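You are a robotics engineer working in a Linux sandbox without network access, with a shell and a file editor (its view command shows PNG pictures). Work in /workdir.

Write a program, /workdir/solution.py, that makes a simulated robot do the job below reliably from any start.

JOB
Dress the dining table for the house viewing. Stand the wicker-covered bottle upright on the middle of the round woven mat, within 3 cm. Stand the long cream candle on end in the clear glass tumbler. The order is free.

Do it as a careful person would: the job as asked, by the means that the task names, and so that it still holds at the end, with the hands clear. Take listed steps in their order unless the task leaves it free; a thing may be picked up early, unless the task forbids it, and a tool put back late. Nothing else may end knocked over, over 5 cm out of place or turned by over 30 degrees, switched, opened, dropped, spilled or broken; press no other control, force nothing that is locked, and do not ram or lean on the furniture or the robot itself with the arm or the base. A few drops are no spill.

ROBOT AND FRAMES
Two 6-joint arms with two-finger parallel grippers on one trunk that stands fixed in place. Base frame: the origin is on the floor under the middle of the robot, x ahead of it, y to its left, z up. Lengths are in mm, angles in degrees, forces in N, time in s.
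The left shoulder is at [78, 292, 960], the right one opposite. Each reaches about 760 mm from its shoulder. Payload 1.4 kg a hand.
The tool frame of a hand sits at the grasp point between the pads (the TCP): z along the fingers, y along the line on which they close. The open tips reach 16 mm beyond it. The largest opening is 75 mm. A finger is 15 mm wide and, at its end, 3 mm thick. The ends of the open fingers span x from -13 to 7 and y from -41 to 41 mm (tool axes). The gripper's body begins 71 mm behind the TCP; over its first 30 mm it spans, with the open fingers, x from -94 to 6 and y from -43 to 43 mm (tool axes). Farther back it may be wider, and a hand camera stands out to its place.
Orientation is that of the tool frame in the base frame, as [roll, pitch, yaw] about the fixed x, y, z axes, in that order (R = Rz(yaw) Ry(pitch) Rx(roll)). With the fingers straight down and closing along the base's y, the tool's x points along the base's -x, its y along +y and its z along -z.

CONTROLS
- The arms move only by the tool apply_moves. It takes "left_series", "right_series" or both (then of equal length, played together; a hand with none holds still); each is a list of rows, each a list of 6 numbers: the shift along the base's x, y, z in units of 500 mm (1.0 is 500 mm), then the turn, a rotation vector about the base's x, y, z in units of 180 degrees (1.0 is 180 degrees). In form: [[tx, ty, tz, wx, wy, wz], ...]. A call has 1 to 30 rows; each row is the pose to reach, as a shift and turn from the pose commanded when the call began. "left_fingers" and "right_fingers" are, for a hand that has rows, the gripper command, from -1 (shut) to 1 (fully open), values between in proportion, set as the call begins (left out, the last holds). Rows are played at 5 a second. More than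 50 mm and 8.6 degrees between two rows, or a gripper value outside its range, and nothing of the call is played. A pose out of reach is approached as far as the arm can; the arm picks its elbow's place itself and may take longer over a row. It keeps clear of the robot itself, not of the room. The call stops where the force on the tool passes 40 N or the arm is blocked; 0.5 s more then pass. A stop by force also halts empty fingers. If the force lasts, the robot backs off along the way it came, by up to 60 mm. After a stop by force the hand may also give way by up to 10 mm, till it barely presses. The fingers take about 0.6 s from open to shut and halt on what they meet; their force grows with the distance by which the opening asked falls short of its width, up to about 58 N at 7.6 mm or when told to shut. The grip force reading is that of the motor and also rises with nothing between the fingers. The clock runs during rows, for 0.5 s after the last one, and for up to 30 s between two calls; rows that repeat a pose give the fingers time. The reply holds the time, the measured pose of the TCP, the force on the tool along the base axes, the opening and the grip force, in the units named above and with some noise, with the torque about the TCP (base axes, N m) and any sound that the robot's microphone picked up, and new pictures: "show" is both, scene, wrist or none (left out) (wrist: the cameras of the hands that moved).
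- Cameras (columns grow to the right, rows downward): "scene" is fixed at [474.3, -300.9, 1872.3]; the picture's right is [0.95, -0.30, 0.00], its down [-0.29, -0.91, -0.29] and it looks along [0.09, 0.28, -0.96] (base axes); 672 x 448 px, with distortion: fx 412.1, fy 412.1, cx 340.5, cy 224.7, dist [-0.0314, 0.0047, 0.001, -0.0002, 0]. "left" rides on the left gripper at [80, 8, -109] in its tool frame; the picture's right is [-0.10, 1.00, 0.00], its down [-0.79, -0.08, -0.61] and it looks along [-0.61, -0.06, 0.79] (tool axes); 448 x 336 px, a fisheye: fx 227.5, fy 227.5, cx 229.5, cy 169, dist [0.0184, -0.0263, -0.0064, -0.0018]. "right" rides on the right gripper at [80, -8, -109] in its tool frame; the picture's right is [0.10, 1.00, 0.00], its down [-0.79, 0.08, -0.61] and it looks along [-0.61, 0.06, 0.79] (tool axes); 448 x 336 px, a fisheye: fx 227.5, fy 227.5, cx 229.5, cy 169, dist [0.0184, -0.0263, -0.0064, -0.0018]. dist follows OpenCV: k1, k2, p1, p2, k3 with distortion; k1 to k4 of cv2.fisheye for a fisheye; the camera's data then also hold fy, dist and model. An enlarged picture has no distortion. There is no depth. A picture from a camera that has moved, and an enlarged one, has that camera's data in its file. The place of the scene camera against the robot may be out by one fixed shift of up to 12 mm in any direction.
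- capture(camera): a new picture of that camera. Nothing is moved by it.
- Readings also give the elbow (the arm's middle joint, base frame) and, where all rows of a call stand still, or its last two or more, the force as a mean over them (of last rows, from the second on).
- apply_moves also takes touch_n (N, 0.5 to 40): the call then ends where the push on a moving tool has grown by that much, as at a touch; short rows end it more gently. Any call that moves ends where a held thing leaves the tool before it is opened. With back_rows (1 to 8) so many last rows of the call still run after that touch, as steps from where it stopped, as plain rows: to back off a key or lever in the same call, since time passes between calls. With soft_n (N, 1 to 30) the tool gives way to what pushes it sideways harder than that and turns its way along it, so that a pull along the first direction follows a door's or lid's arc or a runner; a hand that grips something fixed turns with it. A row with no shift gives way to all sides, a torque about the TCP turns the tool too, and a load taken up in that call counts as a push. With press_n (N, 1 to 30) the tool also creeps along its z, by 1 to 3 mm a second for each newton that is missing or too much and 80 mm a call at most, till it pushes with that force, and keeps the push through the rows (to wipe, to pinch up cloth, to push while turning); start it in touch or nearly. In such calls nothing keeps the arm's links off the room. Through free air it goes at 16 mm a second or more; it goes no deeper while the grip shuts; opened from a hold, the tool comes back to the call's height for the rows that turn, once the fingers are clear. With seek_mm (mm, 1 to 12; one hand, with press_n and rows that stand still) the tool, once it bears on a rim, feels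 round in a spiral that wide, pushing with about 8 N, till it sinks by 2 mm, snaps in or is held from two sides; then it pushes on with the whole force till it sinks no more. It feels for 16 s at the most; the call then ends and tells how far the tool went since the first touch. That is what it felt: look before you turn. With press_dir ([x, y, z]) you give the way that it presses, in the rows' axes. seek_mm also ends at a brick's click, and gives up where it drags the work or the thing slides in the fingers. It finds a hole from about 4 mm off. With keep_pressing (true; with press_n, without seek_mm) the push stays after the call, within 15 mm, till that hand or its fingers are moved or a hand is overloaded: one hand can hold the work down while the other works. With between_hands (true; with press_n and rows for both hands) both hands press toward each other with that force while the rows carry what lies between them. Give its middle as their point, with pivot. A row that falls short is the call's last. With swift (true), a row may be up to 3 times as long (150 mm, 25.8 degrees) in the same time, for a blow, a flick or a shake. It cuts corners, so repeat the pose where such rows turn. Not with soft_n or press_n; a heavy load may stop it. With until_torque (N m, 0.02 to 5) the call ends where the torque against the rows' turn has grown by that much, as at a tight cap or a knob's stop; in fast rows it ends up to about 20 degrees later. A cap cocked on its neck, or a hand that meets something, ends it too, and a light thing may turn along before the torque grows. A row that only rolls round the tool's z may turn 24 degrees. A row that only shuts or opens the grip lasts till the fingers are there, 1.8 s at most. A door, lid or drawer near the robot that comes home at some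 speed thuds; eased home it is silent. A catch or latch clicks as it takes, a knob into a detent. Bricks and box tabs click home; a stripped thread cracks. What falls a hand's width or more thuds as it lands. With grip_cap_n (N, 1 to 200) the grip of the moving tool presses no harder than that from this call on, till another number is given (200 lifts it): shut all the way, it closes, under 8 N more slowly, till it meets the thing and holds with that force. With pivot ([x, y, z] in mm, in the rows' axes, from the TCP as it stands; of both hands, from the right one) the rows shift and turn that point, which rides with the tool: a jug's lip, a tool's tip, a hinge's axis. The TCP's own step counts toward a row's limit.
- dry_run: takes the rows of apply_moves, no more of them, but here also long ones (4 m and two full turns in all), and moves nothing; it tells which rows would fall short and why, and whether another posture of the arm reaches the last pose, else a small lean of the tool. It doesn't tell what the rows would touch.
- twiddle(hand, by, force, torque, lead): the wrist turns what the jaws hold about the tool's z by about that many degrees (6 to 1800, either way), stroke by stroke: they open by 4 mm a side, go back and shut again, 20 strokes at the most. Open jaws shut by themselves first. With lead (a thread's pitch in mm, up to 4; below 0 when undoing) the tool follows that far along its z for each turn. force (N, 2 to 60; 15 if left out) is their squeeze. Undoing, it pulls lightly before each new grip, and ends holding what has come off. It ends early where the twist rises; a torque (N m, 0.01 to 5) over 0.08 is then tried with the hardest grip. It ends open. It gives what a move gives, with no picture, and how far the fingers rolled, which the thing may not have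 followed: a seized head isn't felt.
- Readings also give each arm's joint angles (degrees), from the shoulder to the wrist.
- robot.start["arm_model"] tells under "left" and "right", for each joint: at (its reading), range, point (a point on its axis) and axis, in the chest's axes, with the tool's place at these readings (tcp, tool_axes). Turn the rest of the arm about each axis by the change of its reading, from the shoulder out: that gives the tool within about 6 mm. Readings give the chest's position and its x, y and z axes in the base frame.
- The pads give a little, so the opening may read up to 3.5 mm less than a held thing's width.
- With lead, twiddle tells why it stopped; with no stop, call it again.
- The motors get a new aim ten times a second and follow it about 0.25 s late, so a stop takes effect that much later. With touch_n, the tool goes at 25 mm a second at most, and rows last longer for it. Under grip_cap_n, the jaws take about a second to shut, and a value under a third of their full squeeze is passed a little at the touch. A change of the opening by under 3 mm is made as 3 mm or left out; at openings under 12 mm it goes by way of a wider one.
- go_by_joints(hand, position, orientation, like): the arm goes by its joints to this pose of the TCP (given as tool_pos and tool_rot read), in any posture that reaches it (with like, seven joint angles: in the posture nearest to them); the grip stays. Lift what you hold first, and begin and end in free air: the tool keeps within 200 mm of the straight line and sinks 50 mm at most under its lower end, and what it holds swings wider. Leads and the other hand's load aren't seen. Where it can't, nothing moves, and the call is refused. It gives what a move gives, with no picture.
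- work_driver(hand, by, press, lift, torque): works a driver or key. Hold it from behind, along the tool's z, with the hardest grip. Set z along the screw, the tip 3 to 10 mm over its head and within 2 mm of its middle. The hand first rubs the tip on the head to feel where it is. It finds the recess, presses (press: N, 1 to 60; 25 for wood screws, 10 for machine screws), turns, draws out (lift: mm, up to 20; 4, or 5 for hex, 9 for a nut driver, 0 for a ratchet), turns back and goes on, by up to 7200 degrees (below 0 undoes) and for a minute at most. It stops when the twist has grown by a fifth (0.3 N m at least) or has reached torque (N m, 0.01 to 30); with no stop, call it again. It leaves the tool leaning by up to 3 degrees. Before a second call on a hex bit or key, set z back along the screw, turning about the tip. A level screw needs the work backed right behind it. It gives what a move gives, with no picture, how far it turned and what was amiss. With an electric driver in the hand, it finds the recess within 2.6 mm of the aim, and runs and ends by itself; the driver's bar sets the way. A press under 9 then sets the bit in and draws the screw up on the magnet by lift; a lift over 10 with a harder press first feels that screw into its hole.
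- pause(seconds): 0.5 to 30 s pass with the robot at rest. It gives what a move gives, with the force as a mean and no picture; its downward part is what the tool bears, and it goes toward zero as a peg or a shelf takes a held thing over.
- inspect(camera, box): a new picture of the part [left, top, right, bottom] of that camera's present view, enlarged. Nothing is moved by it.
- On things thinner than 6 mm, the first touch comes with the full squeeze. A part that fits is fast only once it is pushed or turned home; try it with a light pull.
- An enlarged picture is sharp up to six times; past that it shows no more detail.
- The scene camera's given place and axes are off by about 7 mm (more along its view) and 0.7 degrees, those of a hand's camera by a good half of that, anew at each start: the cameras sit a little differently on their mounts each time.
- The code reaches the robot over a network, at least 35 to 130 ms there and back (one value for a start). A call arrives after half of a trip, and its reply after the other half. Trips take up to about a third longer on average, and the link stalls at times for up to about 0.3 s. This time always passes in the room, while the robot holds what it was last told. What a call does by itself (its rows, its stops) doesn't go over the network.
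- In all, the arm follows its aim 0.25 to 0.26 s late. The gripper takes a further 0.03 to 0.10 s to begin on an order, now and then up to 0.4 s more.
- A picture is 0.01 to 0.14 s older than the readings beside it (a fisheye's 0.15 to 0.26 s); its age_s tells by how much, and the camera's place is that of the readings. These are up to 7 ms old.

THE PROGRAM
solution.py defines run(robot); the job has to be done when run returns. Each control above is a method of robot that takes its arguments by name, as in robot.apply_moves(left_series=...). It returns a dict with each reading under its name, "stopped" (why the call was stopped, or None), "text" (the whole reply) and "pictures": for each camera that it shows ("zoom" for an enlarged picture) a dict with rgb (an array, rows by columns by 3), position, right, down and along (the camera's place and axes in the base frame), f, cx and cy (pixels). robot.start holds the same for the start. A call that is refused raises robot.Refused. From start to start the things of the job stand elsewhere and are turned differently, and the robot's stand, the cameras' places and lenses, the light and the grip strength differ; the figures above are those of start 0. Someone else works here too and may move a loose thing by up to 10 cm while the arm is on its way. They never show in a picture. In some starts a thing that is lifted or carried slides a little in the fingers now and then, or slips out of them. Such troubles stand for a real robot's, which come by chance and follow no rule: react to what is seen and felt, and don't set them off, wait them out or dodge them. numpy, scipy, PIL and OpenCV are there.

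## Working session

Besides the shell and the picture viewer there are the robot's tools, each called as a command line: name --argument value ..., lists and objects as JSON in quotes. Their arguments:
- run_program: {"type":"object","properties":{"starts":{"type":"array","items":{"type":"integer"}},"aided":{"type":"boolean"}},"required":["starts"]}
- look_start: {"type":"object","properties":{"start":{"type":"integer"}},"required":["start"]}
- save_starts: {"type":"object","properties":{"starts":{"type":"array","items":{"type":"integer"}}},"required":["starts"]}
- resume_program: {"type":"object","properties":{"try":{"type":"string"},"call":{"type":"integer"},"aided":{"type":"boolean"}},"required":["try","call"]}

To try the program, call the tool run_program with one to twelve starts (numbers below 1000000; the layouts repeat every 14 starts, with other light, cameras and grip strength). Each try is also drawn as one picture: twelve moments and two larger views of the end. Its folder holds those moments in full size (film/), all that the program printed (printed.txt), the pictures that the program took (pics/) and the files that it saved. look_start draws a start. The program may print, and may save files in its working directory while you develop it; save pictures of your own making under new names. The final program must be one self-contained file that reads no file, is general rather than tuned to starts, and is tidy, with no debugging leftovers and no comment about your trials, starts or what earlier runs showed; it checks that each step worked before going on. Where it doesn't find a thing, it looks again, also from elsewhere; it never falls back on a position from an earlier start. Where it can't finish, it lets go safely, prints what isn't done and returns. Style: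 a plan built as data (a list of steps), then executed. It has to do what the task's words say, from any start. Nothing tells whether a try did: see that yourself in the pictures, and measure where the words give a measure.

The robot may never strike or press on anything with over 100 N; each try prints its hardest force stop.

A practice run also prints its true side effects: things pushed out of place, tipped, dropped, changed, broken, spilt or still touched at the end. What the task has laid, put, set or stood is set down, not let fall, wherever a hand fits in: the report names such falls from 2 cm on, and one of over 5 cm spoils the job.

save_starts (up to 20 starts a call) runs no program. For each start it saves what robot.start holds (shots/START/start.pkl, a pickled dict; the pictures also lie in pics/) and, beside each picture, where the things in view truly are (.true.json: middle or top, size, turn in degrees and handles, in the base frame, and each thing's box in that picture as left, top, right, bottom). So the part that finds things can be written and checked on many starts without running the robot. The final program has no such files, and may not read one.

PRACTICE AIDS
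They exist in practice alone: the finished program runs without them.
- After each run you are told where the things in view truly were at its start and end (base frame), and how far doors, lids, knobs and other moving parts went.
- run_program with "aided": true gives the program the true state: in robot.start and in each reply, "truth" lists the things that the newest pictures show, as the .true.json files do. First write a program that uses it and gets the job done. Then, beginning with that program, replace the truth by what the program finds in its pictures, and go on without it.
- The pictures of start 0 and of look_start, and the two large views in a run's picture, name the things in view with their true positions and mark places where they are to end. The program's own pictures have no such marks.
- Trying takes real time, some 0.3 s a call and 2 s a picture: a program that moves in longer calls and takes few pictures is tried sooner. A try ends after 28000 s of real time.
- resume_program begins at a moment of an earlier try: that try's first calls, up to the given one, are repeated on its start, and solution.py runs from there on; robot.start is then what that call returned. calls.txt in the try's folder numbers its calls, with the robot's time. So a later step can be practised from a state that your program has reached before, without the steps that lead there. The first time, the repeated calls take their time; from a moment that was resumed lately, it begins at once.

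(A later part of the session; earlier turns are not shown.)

```bash
cd /workdir && cat dev/src/40_plan.py; cat dev/wrap.py; cat dev/x_roll.py
```

```text
# ---------------------------------------------------------------- choosing poses

# A hold on the candle: how far from its foot, with the hand camera toward the foot (1) or the wick (-1),
# and by how much the fingers lean toward the foot. While the candle lies, they may also roll round it.
Grip = namedtuple("Grip", "along flip lean")
STANDING_GRIPS = np.array(list(product((135, 150, 165), (1, -1), (10, 17, 24, 31))), float)
LAYING_GRIPS = np.array(list(product((30, 55, 80, 100, 120, 140, 165, 190), (1, -1), range(-48, 49, 12))), float)
ROLLS = np.array([0.0, 8.0, -8.0, 15.0, -15.0, 21.0, -21.0, 28.0, -28.0, 34.0, -34.0])
CANDLE_OPENING, FULL_OPENING = 52.0, 75.0
PICK_RISE, PLACE_RISE, RETREAT = 70.0, 140.0, 60.0
NECK_DIP, NECK_SHORT, NECK_STANDOFF = 9.0, 9.0, 28.0
CARRY_HEIGHT = 28.0  # of the bottle over the mat
CAMERA_PLACE, CAMERA_AXIS = np.array([80.0, 0.0, -109.0]), np.array([-0.61, 0.0, 0.79])  # in the tool frame
EASY = 12.0


def as_grip(rows):
    return Grip(*np.moveaxis(rows, -1, 0))


def grip_pose(grip, candle, inward):
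    """The tool pose that holds the candle; `inward` is square to the candle and points from the hand to it."""
    along, flip, lean = (np.asarray(part) for part in grip)
    return (candle.foot + along[..., None] * candle.axis - 9.0 * inward,
            frame(flip[..., None] * mix(inward, -candle.axis, lean + 90.0), mix(inward, -candle.axis, lean)))


def way_down(candle, roll):
    """The way along which the rolled fingers come down on the lying candle."""
    return mix(-UP, unit(np.cross(candle.axis, UP)), np.asarray(roll))


def lying_pose(grip, candle, roll, rise=0.0):
    position, axes = grip_pose(grip, candle, way_down(candle, roll))
    return position - np.asarray(rise)[..., None] * way_down(candle, roll), axes


def standing_pose(grip, rim, azimuth):
    return grip_pose(grip, Candle(flat(rim) + TUMBLER_FLOOR_Z * UP, UP), heading(azimuth))


def candle_balls(grip):
    """Balls that cover the held candle, in the tool frame."""
    position, axes = grip_pose(grip, Candle(np.zeros(3), UP), heading(0.0))
    centres = (np.linspace(0.0, CANDLE_LENGTH, 9)[:, None] * UP - position) @ axes
    return np.column_stack([centres, np.full(len(centres), 12.0)])


def ease(chain, pose, shifts, hand, posts):
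    """The least room, in degrees to a joint's limit or mm to a collision, at a pose moved by each shift."""
    rooms = []
    for shift in shifts:
        q = chain.joints(pose[0] + shift, pose[1])
        centres, radii = chain.balls(q, hand)
        rooms += [chain.margin(q), chain.slack(q) - 12.0, clearance(centres, radii, posts), chain.camera_room(centres)]
    return np.min(rooms, 0)


def ease_lying(chain, grip, candle, posts, rolls=ROLLS):
    """The ease of holding the lying candle, and the best roll for it; a small roll is preferred."""
    hand = hand_balls(CANDLE_OPENING, fingertips=False)
    rooms = [ease(chain, lying_pose(grip, candle, roll), (0.0, -PICK_RISE * way_down(candle, roll)), hand, posts)
             for roll in rolls]
    rooms = [np.minimum(room, 22.0) * (1.0 - abs(roll) / 60.0) for room, roll in zip(rooms, rolls)]
    return np.max(rooms, 0), rolls[np.argmax(rooms, 0)]


def viewing_pose(chain, grip, candle, roll, posts):
    """A pose over the lying candle from which the hand camera sees both its ends."""
    back, lean, rise = np.array(list(product(range(0, 141, 20), (0, 8, 16, 24), (100, 130, 160))), float).T
    held = Grip(grip.along - grip.flip * back, np.full(len(back), grip.flip), grip.lean + grip.flip * lean)
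    positions, axes = lying_pose(held, candle, roll, rise)
    ends = candle.foot + np.array([[0.0], [CANDLE_LENGTH]]) * candle.axis
    rays = (ends - positions[:, None]) @ axes - CAMERA_PLACE
    angles = atan(rays[..., 0], rays[..., 2]) - atan(CAMERA_AXIS[0], CAMERA_AXIS[2])
    hidden = np.maximum(angles.max(-1) - 30.0, 0.0) + np.maximum(-8.0 - angles.min(-1), 0.0)
    rooms = ease(chain, (positions, axes), (0.0,), hand_balls(FULL_OPENING), posts)
    best = np.argmax(3.0 * np.minimum(rooms, EASY) - hidden - 0.02 * back - 0.05 * lean - 0.02 * rise)
    return positions[best], axes[best]


def choose_sides(chain, grips, rim, eye, posts):
    """For each grip: the best azimuth from which to stand the candle in the tumbler, and its ease.

    Azimuths from which the arm leaves the camera at `eye` a view of the candle's foot are preferred.
    """
    azimuths = azimuth_of(rim - chain.base) + np.arange(-80.0, 81.0, 5.0)
    pose = standing_pose(as_grip(grips[:, None]), rim, azimuths)
    rooms = ease(chain, pose, (0.0, PLACE_RISE * UP, -RETREAT * heading(azimuths)), hand_balls(CANDLE_OPENING), posts)
    centres, radii = chain.balls(chain.joints(*pose), hand_balls(18.0, False))
    foot = flat(rim) + TUMBLER_FLOOR_Z * UP
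    view = np.nan_to_num((norm(np.cross(centres - foot, unit(eye - foot))) - radii).min(-1))
    best = np.argmax(3.0 * np.minimum(rooms, EASY + 3) + 0.2 * rooms + 0.5 * np.clip(view, -20.0, 30.0), -1)
    return azimuths[best], rooms[np.arange(len(grips)), best]


def free_spots(chain, places, inside):
    """Candles that would lie flat on the table top, and the room round each."""
    x, y, yaw = np.array(list(product(range(280, 680, 15), range(-260, 260, 20), range(0, 360, 15))), float).T
    points = (vec(x, y + chain.base[1], TABLE_Z + CANDLE_RADIUS)[:, None]
              + np.linspace(-0.5, 0.5, 7)[:, None] * CANDLE_LENGTH * heading(yaw)[:, None])
    gaps = [inside(points[..., :2]) - 15.0]
    for name, radius in (("mat", MAT_RADIUS), ("tumbler", TUMBLER_RADIUS + 10.0), ("bottle", BASKET_RADIUS + 10.0)):
        if name in places:
            gaps.append(norm(flat(points - (places[name].base if name == "bottle" else places[name]))) - radius)
    room = np.min(gaps, (0, 2))
    return Candle(points[room > 10, 0], heading(yaw[room > 10])), room[room > 10]


def choose_relaying(chain, grips, taking, spots, room, standing_grips, posts):
    """One of the grips, whose ease of taking is given, and a spot from which a standing grip can take the candle."""
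    onward = np.max([ease_lying(chain, as_grip(row), spots, posts, ROLLS[:5])[0] for row in standing_grips], 0)
    handy = onward > 5.0
    spots, room, onward = Candle(spots.foot[handy], spots.axis[handy]), room[handy], onward[handy]
    merits = taking - 0.03 * abs(as_grip(grips).lean) - 0.09 * abs(as_grip(grips).along - 105.0)
    options = []
    for i in np.argsort(-merits) if handy.any() else ():
        if taking[i] <= 0 or len(options) == 10:
            continue
        laying = np.minimum(ease_lying(chain, as_grip(grips[i]), spots, posts, ROLLS[:5])[0], onward)
        worth = np.minimum(laying, EASY + 6) + 0.25 * np.minimum(room, 60.0)
        j = np.argmax(worth)
        if laying[j] > 0:
            options.append((merits[i] + worth[j], as_grip(grips[i]), Candle(spots.foot[j], spots.axis[j])))
    return max(options, key=lambda option: option[0])[1:] if options else None


def neck_pose(neck, azimuth, back=0.0, dip=NECK_DIP):
    return neck - np.asarray(back + NECK_SHORT)[..., None] * heading(azimuth), aim(azimuth, dip)


def lookout_pose(chain, neck, azimuth, farthest, posts):
    """A pose as far before the bottle's neck as is easy, from which the hand camera sees it."""
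    back, dip = np.array(list(product(range(farthest, farthest // 2, -10), (9, 15, 21))), float).T
    positions, axes = neck_pose(neck + 5.0 * UP, azimuth, back, dip)
    rooms = ease(chain, (positions, axes), (0.0,), hand_balls(FULL_OPENING), posts)
    best = np.argmax(np.minimum(rooms, EASY + 6) + 0.1 * back - 0.2 * dip)
    return positions[best], axes[best]


def choose_neck_side(chain, bottle, mat, posts):
    """The merit and azimuth of the best way to the neck: the handle lies beyond it or between the fingers."""
    swings = np.arange(-70.0, 71.0, 2.0)
    azimuths = azimuth_of(bottle.base - chain.base) + swings
    neck, goal = bottle.base + NECK_HEIGHT * UP, mat + NECK_HEIGHT * UP
    pose = neck_pose(neck, azimuths)
    rooms = ease(chain, pose, (0.0, -RETREAT * heading(azimuths)), hand_balls(FULL_OPENING), posts)
    strain = 0.0
    for (position, axes), rise in product((pose, neck_pose(goal, azimuth_of(goal - chain.base))), (0.0, CARRY_HEIGHT)):
        q = chain.joints(position + rise * UP, axes)
        loaded = q + chain.sag(q, BOTTLE_WEIGHT)
        rooms, strain = np.minimum(rooms, chain.margin(loaded)), np.maximum(strain, 2.0 * (60.0 - chain.slack(loaded)))
    aside = abs(wrap(bottle.handle - azimuths))
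    in_the_way = np.interp(aside, (30.0, 90.0, 145.0, 157.0, 175.0), (0.0, 60.0, 90.0, 27.0, 0.0))
    merits = 3.0 * np.minimum(rooms, EASY) - in_the_way - strain - 0.25 * abs(swings) - 0.02 * norm(neck - chain.base)
    best = np.argmax(merits)
    return (merits[best] if rooms[best] > 0 else -np.inf), azimuths[best]

# ================= development wrapper
import pickle, time
np.set_printoptions(suppress=True, linewidth=200, precision=1)
DEV = {"truth": {}, "n": 0, "log": [], "t": 0, "last": {}, "trace": []}
def fmt(x):
    if isinstance(x, tuple): return "(" + " ".join(fmt(y) for y in x) + ")"
    if isinstance(x, (float, np.floating)): return "%.2f" % x
    return str(x)
import builtins
NOTES = []
def note(*a): NOTES.append("   #%d t%.0f " % (DEV["n"], DEV["t"]) + " ".join(fmt(x) for x in a))
def print(*a):
    line = " ".join(map(str, a)); NOTES.append(line)
    if not line.startswith(("reach", "check", "pick", "lay the candle where", "hold", "lower", "set", "let go", "grip", "The table")): builtins.print(line[:110])
def T(name):
    return next((t for k, t in DEV["truth"].items() if name in k), None)
class Spy:
    def __init__(s, robot):
        s.robot, s.Refused, s.start = robot, robot.Refused, robot.start; s.see(robot.start); s.shown = {}
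    def see(s, r):
        DEV["t"] = r.get("time", DEV["t"])
        for t in r.get("truth") or []: DEV["truth"][t["name"]] = t
    def __getattr__(s, name):
        def call(**k):
            r = getattr(s.robot, name)(**k); DEV["n"] += 1; s.see(r)
            if r.get("stopped"): note("STOPPED", r["stopped"][:150])
            if name == "capture" and k["camera"] == "scene":
                for key in ("candle", "demi", "tumbler", "seagrass", "stopper"):
                    t = T(key)
                    if t:
                        now = (*t["centre"], t["yaw"] * (abs(t["tilt"]) < 80), t["tilt"])
                        if key not in s.shown or np.abs(np.subtract(now, s.shown[key])).max() > 1.5:
                            s.shown[key] = now; note("      TRUE", key, t["centre"], t["yaw"], t["tilt"], t["foot_top_z"])
            if name == "apply_moves": DEV["last"] = {k: v for k, v in r.items() if k not in ("pictures", "truth", "text")}
            return r
        return call
def logged(name):
    inner = globals()[name]
    def outer(view, *a):
        out = inner(view, *a)
        DEV["fits"].append((name, DEV["n"], view.picture, plain(a), plain(out), dict(DEV["truth"]), DEV["last"]))
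        return out
    globals()[name] = outer
def plain(x): return tuple(plain(y) for y in x) if isinstance(x, tuple) else x
_View = View
class View(_View):
    def __init__(s, picture, *a): super().__init__(picture, *a); s.picture = dict(picture, position=s.position)
DEV["fits"] = []
for _name in ("fit_upright_candle", "fit_near_candle", "fit_neck", "fit_tumbler"): logged(_name)
_Arm = Arm
class Arm(_Arm):
    def play(s, poses, opening=None):
        try: super().play(poses, opening)
        finally: DEV["trace"].append((DEV["n"], s.side, poses[-1][0], poses[-1][1], s.position, s.axes, s.q, s.opening, s.read("ft_force")))
if CHEAT >= 1 and CHEAT <= 2: GOALS = GOALS[2:]
if CHEAT == 3: GOALS = GOALS[:2]
_Job = Job
class Job(_Job):
    def __init__(s, robot): DEV["job"] = s; super().__init__(robot)
_run = run
def run(robot):
    try: _run(Spy(robot))
    finally: 
        for f in DEV["fits"]:
            if isinstance(f[2]["rgb"], np.ndarray) and f[2]["rgb"].ndim == 3: f[2]["rgb"] = cv2.imencode(".png", f[2]["rgb"])[1].tobytes()
        open("notes.txt", "w").write("\n".join(NOTES) + "\n")
        pickle.dump(DEV["trace"], open("trace.pkl", "wb"))
        pickle.dump(DEV["fits"], open("log.pkl", "wb"))
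# the first pick-up is made with a large roll
_plan = plan_candle
STATE = {"first": True}
_ease_lying = ease_lying
def ease_lying(chain, grip, candle, posts, rolls=ROLLS):
    job = DEV["job"]; k = int(abs(job.robot.start["left_tool_pos"][0]) * 10 + abs(job.robot.start["right_tool_pos"][1]) * 10)
    if STATE["first"] and len(rolls) > 5 and not job.hold: rolls = ROLLS[7:9] if k % 2 else ROLLS[9:]
    return _ease_lying(chain, grip, candle, posts, rolls)
_lay = lay_candle
def lay_candle(*a):
    STATE["first"] = False; _lay(*a)
```

```bash
cd /workdir && sed -n 1,290p dev/src/50_job.py
```

```text
# ---------------------------------------------------------------- knowing where things are

PARKED = np.array([0.0, -45.0, 112.0, 68.0, 90.0, 0.0])
SWUNG_OUT = PARKED - [45.0, 0.0, 0.0, 0.0, 0.0, 0.0]
LOOKOUTS = [np.array([swing, -17.0, 97.0, 82.0, 90.0, 0.0]) for swing in (-10.0, 30.0)]  # the hand looks down


def drum(base, radius, heights):
    return np.concatenate([base + height * UP + radius * heading(np.arange(0.0, 360.0, 45.0)) for height in heights])


def around_candle(candle):
    return np.vstack([drum(candle.foot + end * candle.axis, 30.0, (0.0,)) for end in (0.0, CANDLE_LENGTH)])


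def gap_to(candle, point):
    """The level distance from a point to the lying candle's axis."""
    along = np.clip(dot(point - candle.foot, candle.axis), 0.0, CANDLE_LENGTH)
    return norm(flat(candle.foot + along * candle.axis - point))


def on_end(candle):
    return candle.axis[2] > 0.5


# How a thing is guessed at and fitted, what to enlarge, and the least quality of a fit that counts.
Finder = namedtuple("Finder", "guess fit extent sure")
FINDERS = {
    "mat": Finder(guess_mats, fit_mat, None, 0.3),
    "bottle": Finder(guess_bottles, fit_bottle, lambda base: drum(base, 105.0, (100.0, BOTTLE_HEIGHT)), 0.5),
    "tumbler": Finder(guess_tumblers, fit_tumbler, lambda rim: drum(rim, 70.0, (0.0,)), 0.48),
    "candle": Finder(guess_candles, fit_lying_candle, around_candle, 0.6),
}
Hold = namedtuple("Hold", "arm grip tries")


class Job:
    """The robot and what is known of the table."""

    def __init__(self, robot):
        self.robot, self.readings = robot, robot.start
        self.arms = [Arm(self, side) for side in ("left", "right")]
        self.overview = View(robot.start["pictures"]["scene"])
        self.places = {"bottle": Bottle(guess_bottles(self.overview)[0], 0.0)}
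        self.doubted = []  # places at which a thing was not met
        self.missed = []  # grips with which the candle was not got
        self.offset = np.zeros(3)  # from a place in the scene camera's terms to the same in the working arm's
        self.hold = None  # on the candle

    def look(self):
        return View(self.robot.capture(camera="scene")["pictures"]["scene"])

    def zoom(self, view, points):
        picture = self.robot.inspect(camera=view.camera, box=view.box(points))["pictures"]["zoom"]
        return View(picture, view.camera, view.error)

    def outlooks(self):
        """Ever more views of the table: past the parked arms, with the arms swung out, and from the hands."""
        for stance in (PARKED, SWUNG_OUT):
            for arm in self.arms:
                self.park(arm, stance)
            self.overview = self.look()
            yield self.overview
        for arm, stance in product(self.arms, LOOKOUTS):
            if not self.holds(arm):
                self.park(arm, stance)
                yield arm.look()

    def spot_candle_in(self, rim, view):
        """The candle that stands or leans in the tumbler, or None."""
        floor = flat(rim) + TUMBLER_FLOOR_Z * UP
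        closer = self.zoom(view, np.vstack([drum(floor, 45.0, (0.0,)), drum(floor, 120.0, (205.0,))]))
        candle, quality = fit_upright_candle(closer, floor, 12.0)
        note("in tumbler", flat(candle.foot - floor), np.degrees(candle.axis[:2]), quality)  #dev
        return candle if quality > 0.58 and norm(candle.foot - floor) < TUMBLER_RADIUS - 4.0 else None

    def spot(self, name, view, found):
        """Where a camera sees a thing, or None."""
        rim = found.get("tumbler") if name == "candle" else None
        standing = None if rim is None else self.spot_candle_in(rim, view)
        if standing:
            return standing
        finder = FINDERS[name]
        for guess in finder.guess(view):
            place, quality = finder.fit(self.zoom(view, finder.extent(guess)) if finder.extent else view, guess)
            note("spot", name, place, quality)  #dev
            if quality > finder.sure and (rim is None or gap_to(place, rim) > TUMBLER_RADIUS - 8.0):
                return raised(name, place, found.get("mat"), view.position)
        return None

    def survey(self):
        """Find all things anew, and park the arms."""
        wanted, found = [name for name in FINDERS if not (name == "candle" and self.hold)], {}
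        for view in self.outlooks():
            for name in wanted:
                place = found[name] if name in found else self.spot(name, view, found)
                if place is not None:
                    found[name] = self.places[name] = place
            if len(found) == len(wanted):
                break
        for arm in self.arms:
            self.park(arm)
        self.places = found

    def place(self, name):
        if name not in self.places:
            raise Trouble(f"the {name} is not to be seen")
        return self.places[name]

    def posts(self, bottle=True):
        """What stands on the table, as posts for the arms to keep clear of."""
        posts = []
        if bottle and "bottle" in self.places:
            base = self.places["bottle"].base
            posts += [(*base[:2], radius, base[2] + height) for radius, height in BOTTLE_POSTS]
        if "tumbler" in self.places:
            posts.append((*self.places["tumbler"][:2], TUMBLER_RADIUS + 3, TUMBLER_RIM_Z))
        if "candle" in self.places and on_end(self.places["candle"]):
            foot, axis = self.places["candle"]
            posts += [(*(foot + s * axis)[:2], 15.0, (foot + s * axis)[2] + 10) for s in (130.0, 180.0, CANDLE_LENGTH)]
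        return posts

    def holds(self, arm):
        return self.hold is not None and self.hold.arm is arm

    def park(self, arm, stance=PARKED):
        """Bring an arm to a stance, if it can be done in three goes."""
        for _ in range(3):
            if abs(arm.q - stance).max() > 6:
                attempt(arm.travel, stance, self.posts(), candle_balls(self.hold.grip) if self.holds(arm) else ())

    def doubt(self, name, place):
        """A thing that is not met where it was seen may have been moved: look and plan anew, once for each place."""
        if all(norm(place - other) > 15 for other in self.doubted):
            self.doubted.append(place)
            raise Trouble(f"the {name} may have been moved")


def raised(name, place, mat, eye):
    """The finders take things to rest on the table: put those that are on the mat higher up their line of sight."""
    if mat is None or name not in ("bottle", "candle"):
        return place
    seen = place[0] + (BOTTLE_HEIGHT * UP if name == "bottle" else place.axis * CANDLE_LENGTH / 2)
    if norm(flat(seen - mat)) > MAT_RADIUS:
        return place
    return type(place)(place[0] + (seen - eye) * (MAT_Z - TABLE_Z) / (seen - eye)[2], place[1])


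# ---------------------------------------------------------------- the candle's steps

def roll_for(job, arm, grip, candle):
    return ease_lying(arm.chain, grip, candle, [(*(post[:2] + job.offset[:2]), *post[2:]) for post in job.posts()])[1]


def sight_lying_candle(arm, guess, whole):
    candle, quality = fit_near_candle(arm.look(), guess, whole)
    note("near candle", candle.foot + 120 * candle.axis, azimuth_of(candle.axis), quality)  #dev
    if quality < 0.4:
        raise Trouble("the hand camera does not see the candle")
    return candle


def check_tumbler(job):
    """Before the hand works low beside it: is the tumbler still where it was seen?"""
    rim = job.place("tumbler")
    _, quality = fit_tumbler(job.zoom(job.look(), drum(rim, 70.0, (0.0,))), rim)
    note("check rim", _ - rim, quality)  #dev
    if quality < FINDERS["tumbler"].sure:
        job.doubt("tumbler", rim)


def check_candle_held(job, arm):
    if not 9.0 < arm.opening < 25.0:
        job.hold = None
        raise Trouble("the candle is not in the fingers")


def pick_up_candle(job, arm, grip):
    """Come down on the lying candle, led by the hand camera, till the fingertips touch; then grip and lift."""
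    expected, posts = job.place("candle"), job.posts()
    job.offset = np.zeros(3)
    pose = viewing_pose(arm.chain, grip, expected, roll_for(job, arm, grip, expected), posts)
    arm.travel(arm.chain.joints(*pose), posts, opening=FULL_OPENING)
    candle = sight_lying_candle(arm, expected, whole=True)
    off = flat(candle.foot - expected.foot + (candle.axis - expected.axis) * CANDLE_LENGTH / 2)
    if norm(off) > 40:
        job.doubt("candle", expected.foot)
    check_tumbler(job)
    job.offset = off
    job.missed.append(grip)
    roll = roll_for(job, arm, grip, candle)
    note("roll", roll, "offset", off)  #dev
    arm.travel(arm.chain.joints(*lying_pose(grip, candle, roll, PICK_RISE)), posts, opening=CANDLE_OPENING, pace=20.0)
    for rise in (55.0, 50.0):
        candle = sight_lying_candle(arm, candle, whole=False)
        arm.reach(*lying_pose(grip, candle, roll, rise), within=3.0)
    way = way_down(candle, roll)
    arm.sink(25.0, 75.0, way)
    if roll:
        arm.rest(4, opening=30.0)
        arm.sink(0.0, 40.0, way)
    note("touch", arm.position, dot(arm.position - candle.foot, candle.axis))  #dev
    arm.rest(opening=0.0)
    check_candle_held(job, arm)
    job.hold, job.missed = Hold(arm, grip, tries=0), []
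    arm.draw_back((TUMBLER_RIM_Z - TABLE_Z + 15.0) * UP)
    check_candle_held(job, arm)


def lay_candle(job, arm, grip, spot):
    """Lay the held candle down, and let it come to rest between the fingers before they leave."""
    spot = spot._replace(foot=spot.foot + job.offset)
    roll = roll_for(job, arm, grip, spot)
    way = way_down(spot, roll)
    arm.travel(arm.chain.joints(*lying_pose(grip, spot, roll, 55.0)), job.posts(), candle_balls(grip), pace=25.0)
    check_candle_held(job, arm)
    arm.reach(*lying_pose(grip, spot, roll, 55.0), within=5.0, rounds=1)
    arm.sink(22.0, 90.0, way)
    note("touch", arm.position, roll)  #dev
    job.hold = None
    arm.rest(8, opening=arm.opening + 7.0)
    arm.rest(opening=CANDLE_OPENING - 12.0)
    arm.shift(-PICK_RISE * way, pace=12.0)


def carry_candle(job, arm, grip):
    job.hold = job.hold._replace(tries=job.hold.tries + 1)
    rim = job.place("tumbler") + job.offset
    azimuth = choose_sides(arm.chain, np.array([grip]), rim, job.overview.position + job.offset, job.posts())[0][0]
    note("azimuth", azimuth)  #dev
    position, axes = standing_pose(grip, rim, azimuth)
    arm.travel(arm.chain.joints(position + PLACE_RISE * UP, axes), job.posts(), candle_balls(grip), pace=25.0)
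    check_candle_held(job, arm)


def sight_held_candle(job, arm, foot_z):
    """The upright candle in the hand, and the way from its foot to the tumbler's middle."""
    view, rim = job.look(), job.place("tumbler")
    gripped = flat(arm.position + 9.0 * unit(flat(arm.axes[:, 2])))
    guess = gripped - job.offset + foot_z * UP
    closer = job.zoom(view, np.vstack([drum(guess, 60.0, (0.0, CANDLE_LENGTH)), drum(rim, 55.0, (0.0,))]))
    seen, quality = fit_tumbler(closer, rim)
    note("rim", seen - rim, quality)  #dev
    if quality < FINDERS["tumbler"].sure:
        raise Trouble("the tumbler is not seen under the candle")
    rim = job.places["tumbler"] = seen
    candle, quality = fit_upright_candle(closer, guess, 4.5)
    note("held candle", flat(rim - candle.foot), np.degrees(candle.axis[:2]), quality, "foot z", foot_z)  #dev
    if quality < 0.45:
        raise Trouble("the held candle is not to be seen")
    job.offset = gripped - flat(candle.foot + job.hold.grip.along * candle.axis)
    return candle, flat(rim - candle.foot)


def righted(arm, grip, candle, way):
    """The tool pose at which the held candle is plumb, or 7 degrees nearer to it, with its foot moved along the way."""
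    upright = turn(np.cross(candle.axis, UP), min(tilt_of(candle), 7.0))
    return arm.position + way + grip.along * (upright @ candle.axis - candle.axis), upright @ arm.axes


def tilt_of(candle):
    return atan(norm(flat(candle.axis)), candle.axis[2])


def lower_candle(job, arm, grip):
    """Lower the candle plumb onto the tumbler's floor; a touch on the rim tells how high its foot is."""
    drop = grip.along + 5.0  # from the TCP to the foot, with the hand's droop
    for _ in range(3):
        for _ in range(4):
            candle, way = sight_held_candle(job, arm, arm.position[2] - drop)
            if norm(way) < 5.0 and tilt_of(candle) < 2.0:
                break
            arm.reach(*righted(arm, grip, candle, way))
        arm.sink(20.0, PLACE_RISE + 60.0)
        note("touch", arm.position, arm.position[2] - drop)  #dev
        check_candle_held(job, arm)
        if arm.position[2] - drop < (TUMBLER_RIM_Z + TUMBLER_FLOOR_Z) / 2:
            return
        drop = arm.position[2] - TUMBLER_RIM_Z
        arm.shift(45.0 * UP, pace=10.0)
    raise Trouble("the candle does not go into the tumbler")


def right_candle(job, arm, grip):
    """Check that the candle stands inside the tumbler, and tilt it about its foot till it is plumb."""
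    for good_enough in (1.2, 1.5, 1.8, 2.2, 3.0, 5.0):
        candle, way = sight_held_candle(job, arm, TUMBLER_FLOOR_Z)
        if norm(way) > TUMBLER_RADIUS:
```

```bash
cd /workdir && sed -n 291,530p dev/src/50_job.py
```

```text
            raise Trouble("the candle stands beside the tumbler")
        if norm(way) > 21.0:
            position, axes = righted(arm, grip, candle, way)
            arm.shift(25.0 * UP, pace=10.0)
            arm.reach(position + 22.0 * UP, axes)
            arm.sink(15.0, 60.0)
        elif tilt_of(candle) > good_enough:
            arm.reach(*righted(arm, grip, candle, 0.0), within=1.6)
        else:
            return
        check_candle_held(job, arm)
    raise Trouble("the candle does not stand plumb")


def release_candle(job, arm):
    job.hold = None
    job.places["candle"] = Candle(flat(job.place("tumbler")) + TUMBLER_FLOOR_Z * UP, UP)
    arm.rest(8, opening=arm.opening + 8.0)
    arm.rest(opening=CANDLE_OPENING)
    arm.draw_back(-RETREAT * unit(flat(arm.axes[:, 2])))


def standing_steps(arm, grip):
    return [Step("hold the candle upright over the tumbler", carry_candle, (arm, grip)),
            Step("lower the candle into the tumbler", lower_candle, (arm, grip)),
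            Step("set the candle plumb", right_candle, (arm, grip)),
            Step("let go of the candle", release_candle, (arm,))]


def ease_of_taking(job, arm, grips):
    """The ease of taking the lying candle by each grip; those that have missed it, and their like, count for less."""
    rooms = ease_lying(arm.chain, as_grip(grips), job.place("candle"), job.posts())[0]
    for missed in job.missed:
        rooms = np.where((abs(grips - missed) <= [20.0, 0.0, 12.0]).all(-1), np.minimum(0.5 * rooms, rooms), rooms)
    return rooms


def plan_candle(job):
    """Stand the candle up directly, or first lay it so that it can be; no steps if it stands in the tumbler."""
    if not job.hold and on_end(job.place("candle")):
        return []
    rim, posts, eye = job.place("tumbler"), job.posts(), job.overview.position
    arm = job.hold.arm if job.hold else min(job.arms, key=lambda arm: norm(rim - arm.chain.base))
    standing = choose_sides(arm.chain, STANDING_GRIPS, rim, eye, posts)[1]
    if standing.max() < 0:
        raise Trouble("the tumbler is out of reach")
    if job.hold:
        grips, taking = np.array([job.hold.grip]), np.array([EASY])
        if job.hold.tries < 2 and choose_sides(arm.chain, grips, rim, eye, posts)[1][0] > 5:
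            return standing_steps(arm, job.hold.grip)
    else:
        rooms = np.minimum(standing, ease_of_taking(job, arm, STANDING_GRIPS))
        grip = as_grip(STANDING_GRIPS[np.argmax(rooms)])
        direct = [Step("pick the candle up", pick_up_candle, (arm, grip)), *standing_steps(arm, grip)]
        note("direct", grip, rooms.max())  #dev
        if rooms.max() >= min(EASY, standing.max()):
            return direct
        grips, taking = LAYING_GRIPS, ease_of_taking(job, arm, LAYING_GRIPS)
    spots, room = free_spots(arm.chain, job.places, table_room(job.overview, job.place("mat")))
    handy = STANDING_GRIPS[standing >= min(EASY + 6, standing.max())]
    relaying = choose_relaying(arm.chain, grips, taking, spots, room, handy, posts)
    if not relaying:
        if job.hold or rooms.max() < 0:
            raise Trouble("the candle cannot be brought within reach")
        return direct
    grip, spot = relaying
    note("relay", grip, spot.foot + 120 * spot.axis, azimuth_of(spot.axis))  #dev
    laying = Step("lay the candle where it can be taken for standing", lay_candle, (arm, grip, spot))
    if job.hold:
        return [laying]
    return [Step("pick the candle up", pick_up_candle, (arm, grip)),
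            Step("check the tumbler's place", check_tumbler, ()), laying]


def plan_laying_down(job):
    """Lay a candle that is still in the hand on any free spot."""
    if not job.hold:
        return []
    arm, grip = job.hold.arm, job.hold.grip
    spots, room = free_spots(arm.chain, job.places, table_room(job.overview, job.place("mat")))
    if not len(room):
        raise Trouble("there is no room to lay the candle down")
    best = np.argmax(ease_lying(arm.chain, grip, spots, job.posts())[0] + 0.25 * np.minimum(room, 60.0))
    return [Step("lay the candle down", lay_candle, (arm, grip, Candle(spots.foot[best], spots.axis[best])))]


# ---------------------------------------------------------------- the bottle's steps

CARRY_LEAD = 6.0  # outward, for what the loaded arm stays short
WELL_CENTRED = 14.0


def sight_neck(job, arm, guess, first=False):
    """The bottle's neck as the hand camera sees it; at first sight it may be well nearer or farther than guessed."""
    view, handle = arm.look(), job.place("bottle").handle
    depths = (-80.0, -40.0, 0.0, 40.0, 80.0) if first else (0.0,)
    guesses = [guess_neck(view, guess + depth * unit(guess - view.position)) for depth in depths]
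    closer = job.zoom(view, np.vstack([drum(guess, 45.0, (-45.0, 55.0)) for guess in guesses[first:]]))
    neck, quality = best_of(fit_neck(closer, guess, handle, 0.0 if first else 2e-4) for guess in guesses)
    note("neck", neck.point, np.degrees(neck.up[:2]), quality, neck.point - guess)  #dev
    if quality < 0.48:
        raise Trouble("the hand camera does not see the bottle's neck")
    return neck


def reach_for_bottle(job, arm, azimuth):
    """Bring the open fingers round the bottle's neck, led by the hand camera."""
    expected, posts = job.place("bottle").base + NECK_HEIGHT * UP, job.posts()
    arm.travel(arm.chain.joints(*lookout_pose(arm.chain, expected, azimuth, 170, posts)), posts, opening=FULL_OPENING)
    neck = sight_neck(job, arm, expected, first=True)
    if norm(flat(neck.point - expected)) > 40:
        job.doubt("bottle", expected)
    arm.line(*lookout_pose(arm.chain, neck.point, azimuth, 75, job.posts(bottle=False)), pace=15.0)
    for look in range(5):
        neck = sight_neck(job, arm, neck.point)
        position, axes = neck_pose(neck.point, azimuth, NECK_STANDOFF)
        axes = turn(heading(azimuth), np.clip(atan(dot(neck.up, heading(azimuth - 90.0)), neck.up[2]), -5, 5)) @ axes
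        if look > 0 and norm(position - arm.position) < 6.0:
            break
        arm.reach(position, axes)
    position = neck_pose(neck.point, azimuth)[0]
    arm.shift(position - arm.position, pace=8.0)
    arm.reach(position, axes, within=2.5, rounds=1)
    note("at neck", arm.position - position)  #dev


def grip_bottle(job, arm):
    arm.rest(6, opening=0.0)
    note("opening", arm.opening)  #dev
    if not 31.0 < arm.opening < 44.0:
        raise Trouble("the bottle's neck is not in the fingers")


def carry_bottle(job, arm):
    """Take up the weight, carry the bottle low over the table and hand the weight to the mat, all in one move."""
    bottle, mat = job.place("bottle"), job.place("mat")
    start, axes = arm.position, arm.axes
    way = flat(mat - bottle.base) + CARRY_LEAD * unit(flat(mat - arm.chain.base))
    high, low = MAT_Z - bottle.base[2] + CARRY_HEIGHT, MAT_Z - bottle.base[2] - 2.0
    swing = np.clip(wrap(azimuth_of(start + way - arm.chain.base) - azimuth_of(axes[:, 2])), -80.0, 80.0)
    stages = [(5, 0.0, 0.0, 1.0), (3, 0.0, high, 1.0), (12, 1.0, high, 1.0), (4, 1.0, low, 1.0), (5, 1.0, low, 0.0),
              (1, 1.0, low, 0.0)]  # rows; then share of the way, height, load
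    poses, before = [], np.zeros(3)
    for rows, *after in stages:
        for share, height, load in np.linspace(before, after, rows + 1)[1:]:
            q = arm.chain.joints(start + share * way + height * UP, turn(UP, share * swing) @ axes)
            poses.append(arm.chain.pose(q + arm.chain.sag(q, load * BOTTLE_WEIGHT)))
        before = after
    lag = arm.commanded[0] - start
    try:
        arm.play([(position + lag * max(0.75 - 0.25 * row, 0.0), axes) for row, (position, axes) in enumerate(poses)])
    finally:
        job.places["bottle"] = bottle._replace(base=bottle.base + flat(arm.position - start))
    note("landed", arm.position - start - way, "heading", azimuth_of(arm.axes[:, 2]), arm.opening)  #dev


def release_bottle(job, arm):
    arm.rest(opening=FULL_OPENING)
    arm.draw_back(-80.0 * unit(flat(arm.axes[:, 2])))


def plan_bottle(job):
    """Carry the bottle by its neck to the mat's middle; no steps if it stands there."""
    bottle, mat = job.place("bottle"), job.place("mat")
    note("bottle off by", flat(bottle.base - mat))  #dev
    if norm(flat(bottle.base - mat)) < WELL_CENTRED:
        return []
    candle = job.places.get("candle")
    if candle and not on_end(candle) and gap_to(candle, mat) < BASKET_RADIUS + 30.0:
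        raise Trouble("the candle lies where the bottle is to stand")
    posts = job.posts(bottle=False)
    (merit, azimuth), arm = max(((choose_neck_side(arm.chain, bottle, mat, posts), arm) for arm in job.arms),
                                key=lambda option: option[0])
    if merit == -np.inf:
        raise Trouble("the bottle or the mat is out of reach")
    note("bottle side", arm.side, azimuth, "handle", wrap(bottle.handle - azimuth))  #dev
    return [Step("reach for the bottle", reach_for_bottle, (arm, azimuth)),
            Step("grip the bottle's neck", grip_bottle, (arm,)),
            Step("set the bottle on the mat", carry_bottle, (arm,)),
            Step("let go of the bottle", release_bottle, (arm,))]


# ---------------------------------------------------------------- the plan

Step = namedtuple("Step", "words action arguments")
Goal = namedtuple("Goal", "words planner tries")
GOALS = [Goal("the candle stands in the tumbler", plan_candle, 14),
         Goal("the hands are empty", plan_laying_down, 3),
         Goal("the bottle stands on the middle of the mat", plan_bottle, 10)]


def execute(job, plan):
    for step in plan:
        print(step.words)
        step.action(job, *step.arguments)


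def back_off(job):
    """After trouble: lift a held candle clear; let anything else come to rest, let it go and draw back."""
    for arm in job.arms:
        if abs(arm.q - PARKED).max() > 6:
            arm.rest(3)
            if job.holds(arm):
                attempt(check_candle_held, job, arm)
            if job.holds(arm):
                level = np.ptp(candle_balls(job.hold.grip)[:, :3] @ arm.axes[2]) < CANDLE_LENGTH / 2
                clear = TABLE_Z + PICK_RISE if level else TUMBLER_FLOOR_Z + PLACE_RISE + job.hold.grip.along
                arm.draw_back(max(clear - arm.position[2], 0.0) * UP)
            else:
                arm.rest(opening=max(arm.opening + 35.0, CANDLE_OPENING))
                arm.draw_back(-RETREAT * arm.axes[:, 2])


def run(robot):
    """Look, plan the steps for the first goal that is not met, execute them, and look again till all are met."""
    job = Job(robot)
    tries = {goal: goal.tries for goal in GOALS}
    while True:
        job.survey()
        undone = []
        for goal in GOALS:
            try:
                plan = goal.planner(job)
            except Trouble as trouble:
                print("trouble:", trouble)
                plan = None
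            if plan == []:
                continue
            undone.append(goal.words)
            if tries[goal] > 0:
                tries[goal] -= 1 if plan else 4  # a goal for which no plan is found is given up sooner
                if plan and not attempt(execute, job, plan):
                    attempt(back_off, job)
                break
        else:
            print("Not done: " + "; ".join(undone) if undone else "The table is dressed.")
            return
```

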